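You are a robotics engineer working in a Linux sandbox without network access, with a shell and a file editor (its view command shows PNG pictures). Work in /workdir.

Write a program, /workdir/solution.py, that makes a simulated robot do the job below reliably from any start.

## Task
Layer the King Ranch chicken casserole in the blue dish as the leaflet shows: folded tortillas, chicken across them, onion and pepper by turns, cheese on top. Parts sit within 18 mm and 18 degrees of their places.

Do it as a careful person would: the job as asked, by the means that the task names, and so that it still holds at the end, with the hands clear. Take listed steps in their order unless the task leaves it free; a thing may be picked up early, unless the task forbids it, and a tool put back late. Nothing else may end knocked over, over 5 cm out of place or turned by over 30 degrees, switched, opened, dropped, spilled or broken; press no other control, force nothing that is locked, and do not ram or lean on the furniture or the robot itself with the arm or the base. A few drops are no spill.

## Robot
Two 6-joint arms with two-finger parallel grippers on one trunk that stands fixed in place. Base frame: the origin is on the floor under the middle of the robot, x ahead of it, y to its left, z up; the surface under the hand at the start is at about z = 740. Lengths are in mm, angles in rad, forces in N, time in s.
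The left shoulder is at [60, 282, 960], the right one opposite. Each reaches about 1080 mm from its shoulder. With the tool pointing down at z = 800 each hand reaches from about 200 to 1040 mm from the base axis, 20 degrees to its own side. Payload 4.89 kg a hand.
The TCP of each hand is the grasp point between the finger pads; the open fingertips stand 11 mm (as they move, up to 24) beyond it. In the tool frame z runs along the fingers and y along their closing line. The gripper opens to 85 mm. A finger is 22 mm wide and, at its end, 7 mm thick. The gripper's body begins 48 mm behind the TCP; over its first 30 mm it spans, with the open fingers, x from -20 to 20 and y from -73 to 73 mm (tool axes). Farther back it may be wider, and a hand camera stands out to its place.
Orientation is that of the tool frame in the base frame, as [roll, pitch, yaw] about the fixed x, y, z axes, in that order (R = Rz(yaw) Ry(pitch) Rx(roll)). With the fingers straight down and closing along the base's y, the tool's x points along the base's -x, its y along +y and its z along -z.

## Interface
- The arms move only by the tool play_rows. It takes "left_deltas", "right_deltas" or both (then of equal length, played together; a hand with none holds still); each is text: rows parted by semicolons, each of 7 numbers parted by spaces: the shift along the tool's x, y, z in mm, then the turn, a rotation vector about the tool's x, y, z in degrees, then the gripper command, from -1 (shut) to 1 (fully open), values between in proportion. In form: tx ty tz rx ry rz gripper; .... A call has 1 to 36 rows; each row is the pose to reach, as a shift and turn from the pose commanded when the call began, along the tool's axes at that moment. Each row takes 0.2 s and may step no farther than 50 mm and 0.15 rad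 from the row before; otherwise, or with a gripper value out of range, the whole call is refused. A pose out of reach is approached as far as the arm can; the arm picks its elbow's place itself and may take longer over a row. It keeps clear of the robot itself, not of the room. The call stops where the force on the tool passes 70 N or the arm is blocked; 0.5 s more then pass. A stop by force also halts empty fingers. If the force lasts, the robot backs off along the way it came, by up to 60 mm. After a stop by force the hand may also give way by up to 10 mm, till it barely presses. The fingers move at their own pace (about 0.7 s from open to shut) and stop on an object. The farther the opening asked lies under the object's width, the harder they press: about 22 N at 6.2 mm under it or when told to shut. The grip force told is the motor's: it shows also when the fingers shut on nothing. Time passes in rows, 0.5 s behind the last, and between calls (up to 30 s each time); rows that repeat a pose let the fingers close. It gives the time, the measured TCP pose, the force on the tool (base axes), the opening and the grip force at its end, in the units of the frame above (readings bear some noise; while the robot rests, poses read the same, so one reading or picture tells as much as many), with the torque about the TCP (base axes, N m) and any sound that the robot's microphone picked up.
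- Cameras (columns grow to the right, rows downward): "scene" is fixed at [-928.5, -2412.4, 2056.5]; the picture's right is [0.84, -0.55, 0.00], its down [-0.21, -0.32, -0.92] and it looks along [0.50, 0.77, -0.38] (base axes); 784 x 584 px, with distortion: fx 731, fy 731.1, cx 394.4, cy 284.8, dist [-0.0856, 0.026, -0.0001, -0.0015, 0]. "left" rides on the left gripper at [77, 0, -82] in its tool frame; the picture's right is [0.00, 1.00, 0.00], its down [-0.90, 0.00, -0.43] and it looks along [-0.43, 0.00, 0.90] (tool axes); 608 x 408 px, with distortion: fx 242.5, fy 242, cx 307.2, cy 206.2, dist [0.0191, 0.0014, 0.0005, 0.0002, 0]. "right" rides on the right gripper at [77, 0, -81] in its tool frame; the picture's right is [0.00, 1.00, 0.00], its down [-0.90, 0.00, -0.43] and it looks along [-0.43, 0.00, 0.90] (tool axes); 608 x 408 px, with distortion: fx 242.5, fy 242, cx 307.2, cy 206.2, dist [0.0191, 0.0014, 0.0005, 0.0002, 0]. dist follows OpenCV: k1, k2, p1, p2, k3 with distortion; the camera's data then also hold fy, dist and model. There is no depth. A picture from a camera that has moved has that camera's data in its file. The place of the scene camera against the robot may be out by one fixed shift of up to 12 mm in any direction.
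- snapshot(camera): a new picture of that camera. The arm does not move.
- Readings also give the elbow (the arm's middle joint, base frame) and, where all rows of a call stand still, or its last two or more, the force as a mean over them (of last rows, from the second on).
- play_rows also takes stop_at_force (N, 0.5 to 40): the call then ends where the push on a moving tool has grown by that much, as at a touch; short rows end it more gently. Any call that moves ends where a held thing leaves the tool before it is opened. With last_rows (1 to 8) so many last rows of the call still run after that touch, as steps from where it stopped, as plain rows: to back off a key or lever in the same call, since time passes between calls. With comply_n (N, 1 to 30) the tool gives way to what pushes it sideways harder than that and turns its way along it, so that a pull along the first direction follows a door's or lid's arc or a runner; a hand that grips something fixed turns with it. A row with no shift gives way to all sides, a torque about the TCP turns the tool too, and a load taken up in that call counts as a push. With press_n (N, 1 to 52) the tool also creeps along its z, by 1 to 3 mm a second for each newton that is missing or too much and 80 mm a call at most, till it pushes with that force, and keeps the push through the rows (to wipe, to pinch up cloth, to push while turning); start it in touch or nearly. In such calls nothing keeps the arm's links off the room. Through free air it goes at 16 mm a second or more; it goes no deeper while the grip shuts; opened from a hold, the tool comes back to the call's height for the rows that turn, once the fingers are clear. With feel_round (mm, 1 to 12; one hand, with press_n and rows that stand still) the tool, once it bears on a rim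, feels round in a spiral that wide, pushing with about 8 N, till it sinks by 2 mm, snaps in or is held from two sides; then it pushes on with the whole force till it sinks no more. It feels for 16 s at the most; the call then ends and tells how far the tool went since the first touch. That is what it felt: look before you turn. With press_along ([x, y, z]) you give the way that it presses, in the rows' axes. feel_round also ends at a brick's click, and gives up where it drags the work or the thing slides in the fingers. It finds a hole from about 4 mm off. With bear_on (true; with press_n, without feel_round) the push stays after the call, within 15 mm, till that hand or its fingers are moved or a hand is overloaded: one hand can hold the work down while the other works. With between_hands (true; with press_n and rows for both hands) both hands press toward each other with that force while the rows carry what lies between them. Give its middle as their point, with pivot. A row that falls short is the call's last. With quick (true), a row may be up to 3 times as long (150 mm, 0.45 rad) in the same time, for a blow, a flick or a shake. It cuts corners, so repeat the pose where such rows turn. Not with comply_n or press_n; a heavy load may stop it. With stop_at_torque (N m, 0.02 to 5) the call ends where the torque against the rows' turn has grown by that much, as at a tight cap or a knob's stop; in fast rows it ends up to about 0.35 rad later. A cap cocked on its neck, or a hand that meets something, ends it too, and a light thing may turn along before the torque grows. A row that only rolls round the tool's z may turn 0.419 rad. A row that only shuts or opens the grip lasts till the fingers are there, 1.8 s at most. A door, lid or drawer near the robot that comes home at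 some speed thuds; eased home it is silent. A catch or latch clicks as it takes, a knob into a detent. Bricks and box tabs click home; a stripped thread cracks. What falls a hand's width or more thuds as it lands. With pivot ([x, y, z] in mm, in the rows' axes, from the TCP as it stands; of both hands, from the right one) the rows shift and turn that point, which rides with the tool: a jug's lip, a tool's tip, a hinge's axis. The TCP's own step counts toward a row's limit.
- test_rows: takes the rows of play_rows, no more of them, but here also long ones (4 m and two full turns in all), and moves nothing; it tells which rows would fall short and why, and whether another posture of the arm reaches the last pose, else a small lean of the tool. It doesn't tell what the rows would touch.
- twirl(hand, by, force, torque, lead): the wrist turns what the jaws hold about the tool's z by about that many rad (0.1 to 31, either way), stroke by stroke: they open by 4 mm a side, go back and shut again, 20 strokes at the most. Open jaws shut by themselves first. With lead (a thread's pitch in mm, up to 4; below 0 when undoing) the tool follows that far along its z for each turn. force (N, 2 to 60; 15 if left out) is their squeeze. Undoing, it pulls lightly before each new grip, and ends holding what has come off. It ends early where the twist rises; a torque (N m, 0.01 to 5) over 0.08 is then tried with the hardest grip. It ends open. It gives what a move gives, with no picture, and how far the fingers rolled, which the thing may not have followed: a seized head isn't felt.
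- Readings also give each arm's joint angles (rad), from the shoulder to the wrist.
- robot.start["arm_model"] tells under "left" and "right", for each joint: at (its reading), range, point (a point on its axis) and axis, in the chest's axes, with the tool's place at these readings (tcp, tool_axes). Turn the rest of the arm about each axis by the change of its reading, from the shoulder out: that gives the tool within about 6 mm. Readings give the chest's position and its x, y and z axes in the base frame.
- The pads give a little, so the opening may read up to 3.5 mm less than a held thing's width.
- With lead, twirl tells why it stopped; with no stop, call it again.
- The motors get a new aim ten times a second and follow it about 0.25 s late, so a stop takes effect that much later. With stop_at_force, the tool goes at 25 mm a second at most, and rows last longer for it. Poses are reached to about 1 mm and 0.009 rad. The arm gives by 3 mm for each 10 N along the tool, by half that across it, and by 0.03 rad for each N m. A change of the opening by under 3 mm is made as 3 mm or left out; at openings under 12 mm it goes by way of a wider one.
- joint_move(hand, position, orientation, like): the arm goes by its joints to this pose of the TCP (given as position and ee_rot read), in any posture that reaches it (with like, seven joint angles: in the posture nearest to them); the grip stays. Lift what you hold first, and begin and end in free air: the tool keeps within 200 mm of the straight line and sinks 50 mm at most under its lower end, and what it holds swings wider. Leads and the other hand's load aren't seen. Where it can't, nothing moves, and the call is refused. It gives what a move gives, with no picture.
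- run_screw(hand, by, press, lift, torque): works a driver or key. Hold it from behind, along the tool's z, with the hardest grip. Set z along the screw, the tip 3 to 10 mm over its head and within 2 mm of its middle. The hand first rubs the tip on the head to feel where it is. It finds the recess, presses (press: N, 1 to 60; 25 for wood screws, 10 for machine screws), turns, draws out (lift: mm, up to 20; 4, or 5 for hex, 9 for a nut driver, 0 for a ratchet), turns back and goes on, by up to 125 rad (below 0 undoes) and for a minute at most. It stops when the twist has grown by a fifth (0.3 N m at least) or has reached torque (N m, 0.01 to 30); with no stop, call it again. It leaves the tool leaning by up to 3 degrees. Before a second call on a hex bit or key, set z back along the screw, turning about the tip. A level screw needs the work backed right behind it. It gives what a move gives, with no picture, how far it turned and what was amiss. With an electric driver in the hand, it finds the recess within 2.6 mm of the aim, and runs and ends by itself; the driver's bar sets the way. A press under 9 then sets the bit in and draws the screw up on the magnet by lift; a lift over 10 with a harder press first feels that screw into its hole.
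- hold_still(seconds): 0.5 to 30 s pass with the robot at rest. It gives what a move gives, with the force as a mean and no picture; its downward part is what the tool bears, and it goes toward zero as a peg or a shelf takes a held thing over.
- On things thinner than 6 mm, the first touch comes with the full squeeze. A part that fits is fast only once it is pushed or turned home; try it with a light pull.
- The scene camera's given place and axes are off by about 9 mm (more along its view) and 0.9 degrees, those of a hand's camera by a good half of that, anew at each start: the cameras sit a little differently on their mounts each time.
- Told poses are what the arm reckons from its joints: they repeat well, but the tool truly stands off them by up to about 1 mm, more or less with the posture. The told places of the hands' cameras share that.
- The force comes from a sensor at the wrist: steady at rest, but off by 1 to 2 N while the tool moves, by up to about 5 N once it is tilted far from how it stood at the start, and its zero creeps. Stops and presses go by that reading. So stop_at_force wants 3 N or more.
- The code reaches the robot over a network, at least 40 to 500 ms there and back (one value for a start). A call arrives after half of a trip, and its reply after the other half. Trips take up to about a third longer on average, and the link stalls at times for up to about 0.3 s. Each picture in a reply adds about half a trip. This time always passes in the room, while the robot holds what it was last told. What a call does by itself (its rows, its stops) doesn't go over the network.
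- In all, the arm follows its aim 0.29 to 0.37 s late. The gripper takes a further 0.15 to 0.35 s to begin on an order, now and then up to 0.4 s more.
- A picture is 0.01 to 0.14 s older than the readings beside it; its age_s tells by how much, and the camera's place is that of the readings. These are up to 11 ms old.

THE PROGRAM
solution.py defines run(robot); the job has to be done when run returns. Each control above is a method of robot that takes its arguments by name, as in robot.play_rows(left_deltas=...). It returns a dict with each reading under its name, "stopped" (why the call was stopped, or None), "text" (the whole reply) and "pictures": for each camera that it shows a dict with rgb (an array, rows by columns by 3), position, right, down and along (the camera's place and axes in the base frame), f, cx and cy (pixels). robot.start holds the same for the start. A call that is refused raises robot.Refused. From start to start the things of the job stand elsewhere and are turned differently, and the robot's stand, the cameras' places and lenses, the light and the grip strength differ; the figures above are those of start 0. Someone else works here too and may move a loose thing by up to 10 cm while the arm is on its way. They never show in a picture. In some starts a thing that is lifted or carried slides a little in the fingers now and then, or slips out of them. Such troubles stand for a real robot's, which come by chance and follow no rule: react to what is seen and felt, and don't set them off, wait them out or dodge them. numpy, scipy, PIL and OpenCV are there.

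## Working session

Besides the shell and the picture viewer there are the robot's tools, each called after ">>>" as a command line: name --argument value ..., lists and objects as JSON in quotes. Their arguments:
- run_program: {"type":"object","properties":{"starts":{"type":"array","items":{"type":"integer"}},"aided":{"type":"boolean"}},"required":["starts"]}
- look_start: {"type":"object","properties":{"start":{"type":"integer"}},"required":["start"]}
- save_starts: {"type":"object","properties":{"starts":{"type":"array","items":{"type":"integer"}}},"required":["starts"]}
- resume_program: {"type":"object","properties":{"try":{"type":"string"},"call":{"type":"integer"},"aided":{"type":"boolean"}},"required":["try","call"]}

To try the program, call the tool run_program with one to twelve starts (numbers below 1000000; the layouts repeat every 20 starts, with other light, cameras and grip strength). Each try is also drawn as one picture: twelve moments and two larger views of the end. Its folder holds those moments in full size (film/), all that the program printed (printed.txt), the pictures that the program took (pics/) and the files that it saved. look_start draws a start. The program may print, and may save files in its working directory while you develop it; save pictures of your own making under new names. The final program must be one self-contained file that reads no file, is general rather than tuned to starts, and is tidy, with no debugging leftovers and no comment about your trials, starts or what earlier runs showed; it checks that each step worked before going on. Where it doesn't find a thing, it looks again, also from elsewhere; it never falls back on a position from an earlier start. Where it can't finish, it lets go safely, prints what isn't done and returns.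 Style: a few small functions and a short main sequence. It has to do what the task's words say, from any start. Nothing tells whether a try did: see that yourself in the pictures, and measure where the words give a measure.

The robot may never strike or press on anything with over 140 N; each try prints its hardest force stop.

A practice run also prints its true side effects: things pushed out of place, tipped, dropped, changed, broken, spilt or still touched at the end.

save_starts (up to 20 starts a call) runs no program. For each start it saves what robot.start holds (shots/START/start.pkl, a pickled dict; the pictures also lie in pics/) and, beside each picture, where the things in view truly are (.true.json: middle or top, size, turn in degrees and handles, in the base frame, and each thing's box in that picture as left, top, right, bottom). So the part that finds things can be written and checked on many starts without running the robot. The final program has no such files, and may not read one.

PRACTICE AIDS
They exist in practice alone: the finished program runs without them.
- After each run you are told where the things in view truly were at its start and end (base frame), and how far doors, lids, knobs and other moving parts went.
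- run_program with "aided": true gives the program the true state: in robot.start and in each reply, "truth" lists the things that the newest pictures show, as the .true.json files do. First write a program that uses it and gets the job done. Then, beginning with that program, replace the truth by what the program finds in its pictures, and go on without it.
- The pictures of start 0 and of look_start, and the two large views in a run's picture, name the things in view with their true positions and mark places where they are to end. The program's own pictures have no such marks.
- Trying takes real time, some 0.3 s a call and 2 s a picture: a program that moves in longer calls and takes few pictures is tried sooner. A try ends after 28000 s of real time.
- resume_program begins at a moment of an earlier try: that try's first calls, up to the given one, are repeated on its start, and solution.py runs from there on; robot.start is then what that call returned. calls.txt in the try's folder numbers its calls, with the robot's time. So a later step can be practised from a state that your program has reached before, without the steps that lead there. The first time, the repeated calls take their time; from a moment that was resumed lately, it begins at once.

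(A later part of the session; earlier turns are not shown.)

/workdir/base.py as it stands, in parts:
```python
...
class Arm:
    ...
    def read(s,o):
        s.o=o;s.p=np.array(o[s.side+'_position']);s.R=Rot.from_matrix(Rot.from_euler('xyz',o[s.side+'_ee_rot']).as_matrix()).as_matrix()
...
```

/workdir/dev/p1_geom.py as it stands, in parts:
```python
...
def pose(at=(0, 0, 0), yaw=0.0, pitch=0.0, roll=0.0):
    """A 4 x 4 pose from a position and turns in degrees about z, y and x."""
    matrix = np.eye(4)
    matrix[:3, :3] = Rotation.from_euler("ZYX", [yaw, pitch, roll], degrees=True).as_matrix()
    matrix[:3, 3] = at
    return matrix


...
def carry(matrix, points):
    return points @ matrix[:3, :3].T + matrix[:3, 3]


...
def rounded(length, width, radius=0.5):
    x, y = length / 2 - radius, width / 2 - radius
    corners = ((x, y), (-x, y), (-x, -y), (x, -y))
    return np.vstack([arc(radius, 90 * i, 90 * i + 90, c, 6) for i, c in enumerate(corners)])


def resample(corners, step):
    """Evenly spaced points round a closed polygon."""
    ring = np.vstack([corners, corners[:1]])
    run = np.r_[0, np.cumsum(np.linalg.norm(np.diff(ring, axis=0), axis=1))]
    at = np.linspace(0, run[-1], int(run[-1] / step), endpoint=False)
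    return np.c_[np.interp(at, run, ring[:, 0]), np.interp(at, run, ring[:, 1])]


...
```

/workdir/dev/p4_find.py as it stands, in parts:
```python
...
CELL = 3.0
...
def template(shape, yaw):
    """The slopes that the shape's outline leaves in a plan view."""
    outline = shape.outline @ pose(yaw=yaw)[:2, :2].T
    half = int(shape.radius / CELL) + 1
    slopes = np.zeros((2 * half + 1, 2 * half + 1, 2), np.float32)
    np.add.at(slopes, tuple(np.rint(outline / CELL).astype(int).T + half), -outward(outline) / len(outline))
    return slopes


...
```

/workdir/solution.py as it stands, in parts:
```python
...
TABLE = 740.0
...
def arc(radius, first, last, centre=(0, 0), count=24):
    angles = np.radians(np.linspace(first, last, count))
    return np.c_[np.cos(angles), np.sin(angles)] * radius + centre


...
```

View /workdir/pics/t.png

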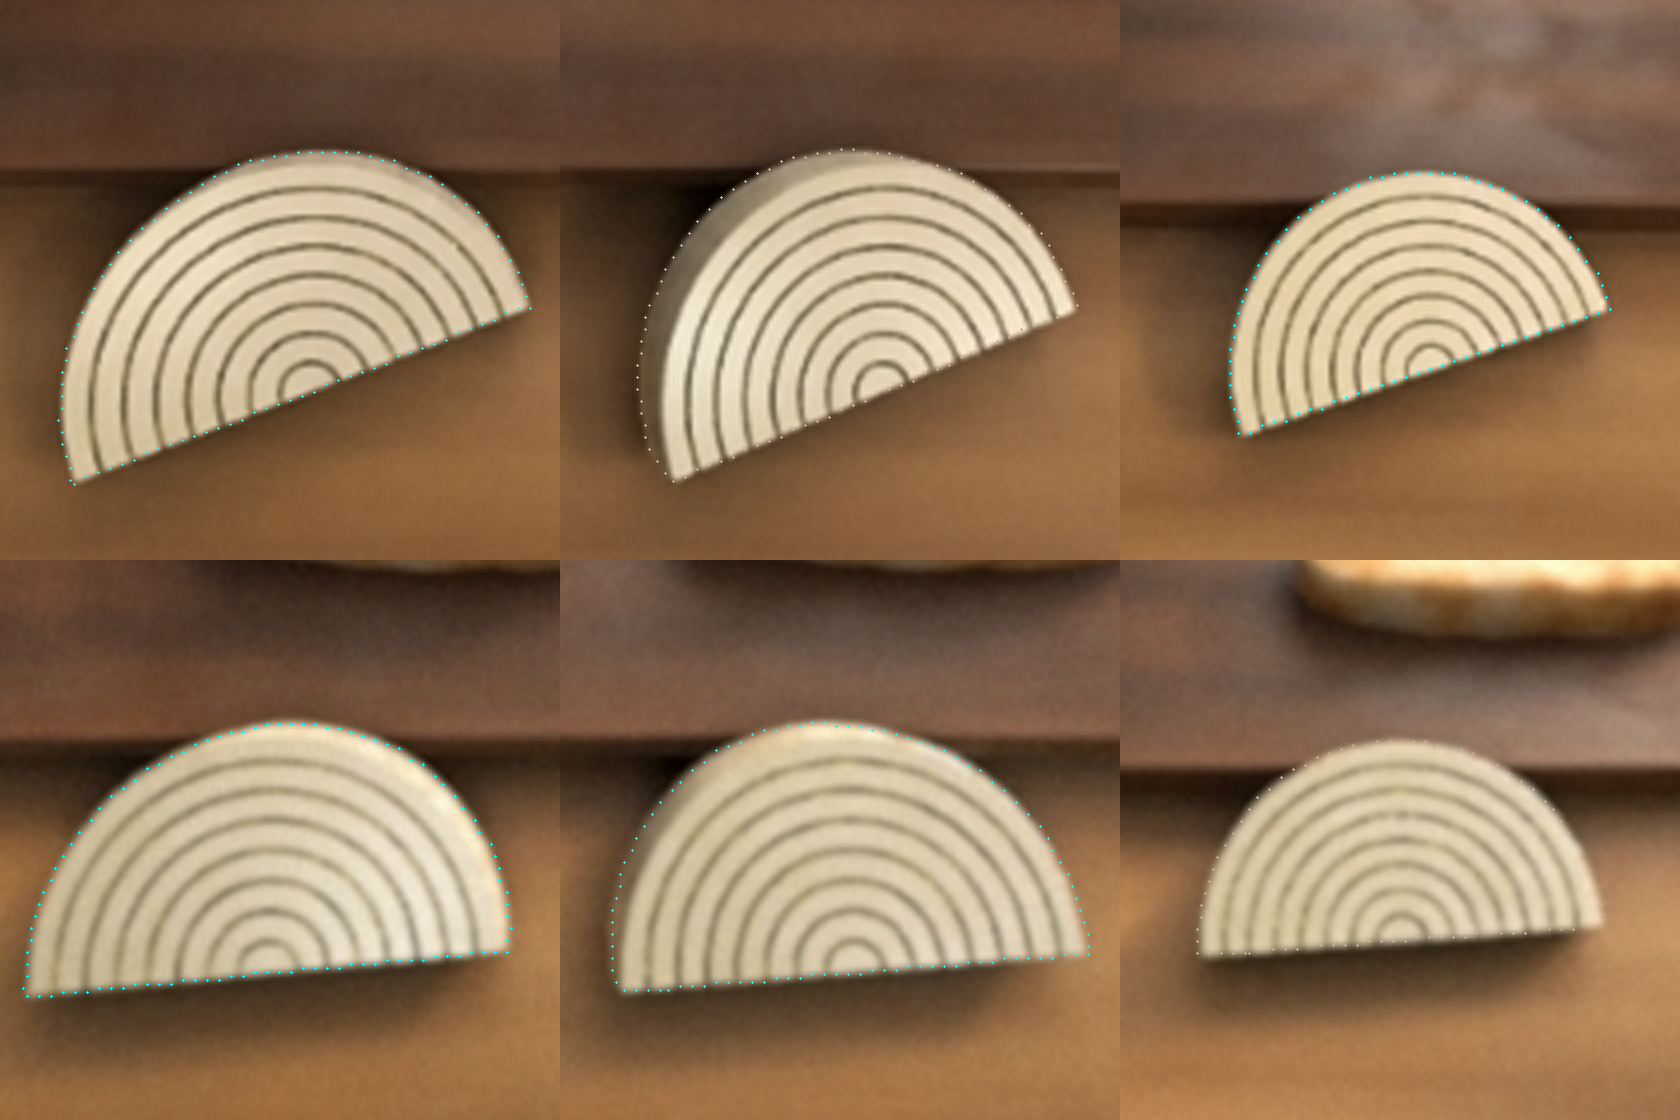

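```bash
cd /workdir/dev; cat > p2_shapes.py <<'E'


# ---------------------------------------------------------------- shapes

class Shape:
    """An outline in the x-y plane, extruded along z about its middle.

    profile lists the boxes (z, half length, lowest y, highest y) that the outline is scaled into
    for a body with rounded sides. tint weighs the logarithms of red, green and blue into a channel
    in which the body is brighter than what lies round it.
    """

    def __init__(self, corners, height, tint=None, profile=None, hole=None):
        self.outline, self.height, self.tint = resample(corners, 2.0), height, tint
        (x, y), (half, high), low = self.outline.T, self.outline.max(0), self.outline[:, 1].min()
        levels = np.linspace(-height / 2, height / 2, 4)
        self.rings = np.array([np.c_[x * length / half, np.interp(y, (low, high), span), np.full(len(x), z)]
                               for z, length, *span in profile or [(z, half, low, high) for z in levels]])
        self.hull = np.vstack([np.insert(self.outline[::2], 2, z, 1) for z in levels])
        self.radius = np.linalg.norm(self.hull, axis=1).max()
        self.origin = corners.min(0) - 30
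        inside = np.zeros(np.ceil(np.ptp(corners, axis=0) * 2 + 120).astype(int)[::-1], np.uint8)
        polygons = [np.rint((p - self.origin) * 2).astype(np.int32) for p in (corners, hole) if p is not None]
        cv2.fillPoly(inside, polygons, 1)
        self.field = (cv2.distanceTransform(1 - inside, cv2.DIST_L2, 5)
                      - cv2.distanceTransform(inside, cv2.DIST_L2, 5)) / 2

    def gap(self, points):
        """The distance of points from the body, negative inside and 30 mm at the most."""
        cells = np.rint((points[..., :2] - self.origin) * 2).astype(int)
        cells = np.clip(cells, 0, np.array(self.field.shape[::-1]) - 1)
        side, face = self.field[cells[..., 1], cells[..., 0]], np.abs(points[..., 2]) - self.height / 2
        outside = np.hypot(np.maximum(side, 0), np.maximum(face, 0))
        return np.minimum(outside + np.minimum(np.maximum(side, face), 0), 30)


class Food(Shape):
    """A kind of part.

    colour is the logarithm of its green and its blue over its red, less the sauce's. Its seats are
    where the jaws can take it: (a pose with y across the part, the width there, how poor a hold it is).
    """

    def __init__(self, name, colour, seats, *args, **kwargs):
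        super().__init__(*args, **kwargs)
        self.name, self.colour, self.seats = name, np.array(colour), seats


class Solid:
    """A shape at a pose."""

    def __init__(self, shape, at):
        self.shape, self.pose = shape, at

    @property
    def centre(self):
        return self.pose[:3, 3]

    def hull(self):
        return carry(self.pose, self.shape.hull)

    def gap(self, points):
        return self.shape.gap((points - self.centre) @ self.pose[:3, :3])


def gap(points, solids):
    """The distance of each point from the table or the nearest of the solids."""
    nearest = np.minimum(points[..., 2] - TABLE, 30.0)
    for solid in solids:
        local = (points - solid.centre) @ solid.pose[:3, :3]
        near = (np.abs(local) < np.r_[15 - solid.shape.origin - 30, solid.shape.height / 2 + 15]).all(-1)
        if near.any():
            nearest[near] = np.minimum(nearest[near], solid.shape.gap(local[near]))
    return nearest


def oval(length, width, power):
    circle = arc(1, 0, 360, count=61)[:-1]
    return np.sign(circle) * np.abs(circle) ** (2 / power) * (length / 2, width / 2)


def seats(width, shifts, yaw=0, poorness=0):
    return [(pose(yaw=yaw) @ pose((x, 0, 0)), width, poorness + abs(x) / 6) for x in shifts]


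# Each food has its length along x; onion and pepper bulge toward -y, a tortilla's flap opens to +y.
PEPPER_OUTLINE = np.vstack([arc(74, 230, 310, (0, 61.5)), arc(65, 310, 230, (0, 61.5))])
PEPPER_SEATS = [(pose((0, 61.5, 0), turn) @ pose((0, -69.5, 0)), 9, abs(turn) / 8)
                for turn in (0, 12, -12, 24, -24, 34, -34)]
TORTILLA = Food("tortilla", (0.13, 0.17), seats(50, (0, 15, -15, 32, -32)),
                np.vstack([arc(70.5, -21, 21), arc(70.5, 159, 201)]), 14, tint=(-3.0, 3.25, 0),
                profile=[(-5.5, 70.4, -23, 25.3), (-1, 67.7, -25.1, 25.1), (2.7, 62.5, -23.6, 22.5)])
CHICKEN = Food("chicken", (0.04, 0.05), seats(45, (0, 10, -10, 20, -20)),
               oval(114.5, 46.4, 2.8), 18, tint=(0.8, 0.2, 0),
               profile=[(-8, 56.3, -22, 22), (-3, 57.3, -23.2, 23.2), (3, 57.3, -23.2, 23.2), (8, 54.3, -21, 21)])
ONION = Food("onion", (0.21, 0.45), seats(44, (0, 6, -6)), arc(44, 180, 360, (0, 22)), 14, tint=(-2.0, 1.9, 0.4))
GREEN_PEPPER = Food("green pepper", (0.46, 0.12), PEPPER_SEATS, PEPPER_OUTLINE, 14, tint=(-1.2, 1.5, -0.3))
RED_PEPPER = Food("red pepper", (-0.71, -0.58), PEPPER_SEATS, PEPPER_OUTLINE, 14, tint=(1.2, -1.2, 0))
CHEESE = Food("cheese", (-0.16, -0.7), seats(50, (0, 13, -13, 26, -26)) + seats(76, (0, 12, -12), 90, 2),
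              rounded(76, 50), 10, tint=(0.9, 0.1, -0.8))
PEPPERS = (GREEN_PEPPER, RED_PEPPER)
FOODS = (TORTILLA, CHICKEN, ONION, *PEPPERS, CHEESE)

DISH = Shape(rounded(186, 286, 22), 72, tint=(-0.7, 0, 0.7), hole=rounded(166, 266, 12),
             profile=[(-36, 90, -140, 140), (-30, 93, -143, 143), (31, 93, -143, 143), (35, 91, -141, 141)])
SAUCE = Shape(rounded(166, 266, 12), 8, tint=(0.7, 0, -0.7), profile=[(4, 83, -133, 133)])
HANDLE = Shape(rounded(80, 26), 12)
BOARD = Shape(rounded(360, 820, 10), 14, tint=(1.5, -2.5, 0))
LEAFLET = Shape(rounded(297, 420), 80, tint=(-1, 0, 1.1), profile=[(40, 148.5, -210, 210)])

# The leaflet's layers: the height of the layer's underside over the dish's foot, and each
# part's x, y and turn about the dish's middle. Places next to a wall come first.
RECIPE = (
    (8, [(TORTILLA, 0, y, 0) for y in (96, -96, 32, -32)]),
    (22, [(CHICKEN, x, y, 90) for y in (62, -62) for x in (34, -34)]),
    (40, [(ONION, 0, 98, 0), (GREEN_PEPPER, 0, 49, 0), (ONION, 0, -98, 0), (RED_PEPPER, 0, -49, 0), (ONION, 0, 0, 0)]),
    (54, [(CHEESE, 0, y, 90) for y in (88, -88, 0)]),
)

FLANK = np.array([[0, 0, 1, 0], [1, 0, 0, 0], [0, 1, 0, 0], [0, 0, 0, 1.0]])
CAMERA_AT = np.array([77.0, 0.0, -82.0])
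HOUSING = np.vstack([np.insert(resample(rounded(166, 90), 10) + (22, 0), 2, z, 1) for z in (-74, -110, -160)])


def fingertip(opening):
    """How far the fingertips stand beyond the TCP: they swing on 57.5 mm links."""
    return np.sqrt(57.5 ** 2 - (opening / 2 - 5.5) ** 2) - 33


@lru_cache(maxsize=None)
def fingers(opening):
    """The pads and their linkages in the tool frame, for a whole number of millimetres."""
    root = (opening / 2, fingertip(opening))
    pad = np.array([(0, 0), (0, -38), (12, -38), (12, -6.5), (7, -6), (7, 0)]) + root
    link = np.array([(0, -38), (-3, -46), (0, 0), (0, 0), (0, 0), (32, -52), (27, -44), (13, -38)]) + root
    link[2:5] = (5, -72), (5, -90), (67, root[1] - 95)
    shapes = Shape(pad, 22), Shape(link, 36)
    return [Solid(shape, pose(yaw=yaw) @ FLANK) for shape in shapes for yaw in (0, 180)]


@lru_cache(maxsize=None)
def hand(opening):
    """Points on the outside of the hand, in the tool frame."""
    corners = [(x, side * (opening / 2 + y), fingertip(opening) - z) for x in (-11, 0, 11) for side in (1, -1)
               for y, z in ((0, 0), (7, 0), (12, 6.5))]
    points = np.vstack([finger.hull() for finger in fingers(opening)])
    return np.vstack([corners, points[(np.abs(points[:, 1]) > opening / 2 + 2) | (points[:, 2] > 0)], HOUSING])
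E
python - <<'E'
s=open('/workdir/dev/p2_shapes.py').read()
s=s.replace("np.r_[15 - solid.shape.origin - 30, solid.shape.height / 2 + 15]","solid.shape.extent + 15")
s=s.replace("        self.radius = np.linalg.norm(self.hull, axis=1).max()\n","        self.extent = np.abs(self.hull).max(0)\n")
open('/workdir/dev/p2_shapes.py','w').write(s)
s=open('/workdir/dev/p4_find.py').read()
s=s.replace("int(shape.radius / CELL) + 1","int(np.hypot(*shape.extent[:2]) / CELL) + 1")
open('/workdir/dev/p4_find.py','w').write(s)
E
cat p3_see.py p4_find.py | sed -n '1,60p'; grep -n "" /workdir/base.py | head -50
```

```text
# ---------------------------------------------------------------- seeing

class View:
    """A hand camera's picture, with the pose of the camera and the pixels that the hand hides."""

    def __init__(self, picture, tool, opening, correction, cast):
        self.picture, self.cast = picture, cast
        self.told = pose(picture["position"])
        self.told[:3, :3] = Rotation.from_matrix(
            np.c_[picture["right"], picture["down"], picture["along"]]).as_matrix()
        self.pose = self.told @ correction
        self.log = np.log(cv2.GaussianBlur(picture["rgb"].astype(np.float32), (0, 0), 0.8) + 10)
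        hand = np.zeros(self.log.shape[:2], np.uint8)
        for finger in fingers(round(opening)):
            hand |= self.silhouette(finger.shape, tool @ finger.pose)[0]
        hand[-45:] = 1
        self.clear = 1 - cv2.dilate(hand, np.ones((15, 15), np.uint8), borderValue=1)

    def project(self, points, camera=None):
        camera = self.pose if camera is None else camera
        local = (points - camera[:3, 3]) @ camera[:3, :3]
        x, y = np.moveaxis(np.clip(local[..., :2] / np.maximum(local[..., 2:], 1), -4, 4), -1, 0)
        lens, square = self.picture, x * x + y * y
        k1, k2, p1, p2, k3 = lens["dist"]
        scale = 1 + square * (k1 + square * (k2 + square * k3))
        return np.stack([lens["cx"] + lens["f"] * (x * scale + 2 * p1 * x * y + p2 * (square + 2 * x * x)),
                         lens["cy"] + lens["fy"] * (y * scale + 2 * p2 * x * y + p1 * (square + 2 * y * y))], -1)

    def shows(self, point):
        local = (point - self.pose[:3, 3]) @ self.pose[:3, :3]
        return 60 < local[2] < 600 and sample(self.clear, self.project(point)[None, None]).any()

    def colour(self, solid):
        """The solid's green and blue over its red, as logarithms; None where glare hides them."""
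        inside = self.log[(self.silhouette(solid.shape, solid.pose)[0] & self.clear) > 0]
        unclipped = inside[inside.max(1) < np.log(258)]
        if len(unclipped) <= len(inside) * 0.4:
            return None
        return np.median(unclipped[:, 1:] - unclipped[:, :1], 0) - self.cast

    def silhouette(self, shape, at):
        """The mask that the shape covers, and the pixels of its skin."""
        rings = self.project(carry(at, shape.rings))
        mask = np.zeros(self.log.shape[:2], np.uint8)
        for share in np.linspace(0, len(rings) - 1, 5 * len(rings) - 4):
            lower, weight = int(share), share % 1
            ring = rings[lower] * (1 - weight) + rings[min(lower + 1, len(rings) - 1)] * weight
            cv2.fillPoly(mask, [np.rint(ring * 8).astype(np.int32)], 1, shift=3)
        return cv2.morphologyEx(mask, cv2.MORPH_CLOSE, np.ones((3, 3), np.uint8)), rings.reshape(-1, 2)


def sample(image, pixels):
    pixels = pixels.astype(np.float32)
    return cv2.remap(image, pixels[..., 0], pixels[..., 1], cv2.INTER_LINEAR, borderMode=cv2.BORDER_REPLICATE)


def in_sight(points, eye, solids):
    """Which points can be seen from the eye past the solids."""
1:import numpy as np, pickle, json
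2:from scipy.spatial.transform import Rotation as Rot
3:DOWN=np.diag([-1.,1.,-1.])
4:def ori(yaw=0,pitch=0,roll=0):
5:    return Rot.from_euler('ZYX',[yaw,-pitch,roll],degrees=True).as_matrix()@DOWN
6:class Arm:
7:    def __init__(s,robot,side):
8:        s.robot=robot;s.side=side;s.g=85;s.read(robot.start)
9:    def read(s,o):
10:        s.o=o;s.p=np.array(o[s.side+'_position']);s.R=Rot.from_matrix(Rot.from_euler('xyz',o[s.side+'_ee_rot']).as_matrix()).as_matrix()
11:    def go(s,p=None,R=None,g=None,step=40,hold=1,**k):
12:        p=s.p if p is None else p
13:        R=s.R if R is None else R
14:        g=s.g if g is None else g
15:        d=s.R.T@(np.array(p,float)-s.p); r=Rot.from_matrix(s.R.T@R).as_rotvec()
16:        n=int(max(np.linalg.norm(d)/step,np.linalg.norm(r)/0.12))+1
17:        rows=';'.join(' '.join('%.3f'%v for v in [*(d*i/n),*np.degrees(r*i/n),g/42.5-1]) for i in list(range(1,n+1))+[n]*hold)
18:        o=s.robot.play_rows(**{s.side+'_deltas':rows},**k)
19:        s.read(o);s.g=g
20:        print(s.side,o['time_s'],o['stopped'],np.round(p,1).tolist(),'->',o[s.side+'_position'],o[s.side+'_ee_rot'],'F',o[s.side+'_wrist_force'],'w',g,o[s.side+'_gripper_width'],o[s.side+'_gripper_force'])
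21:        return o
```

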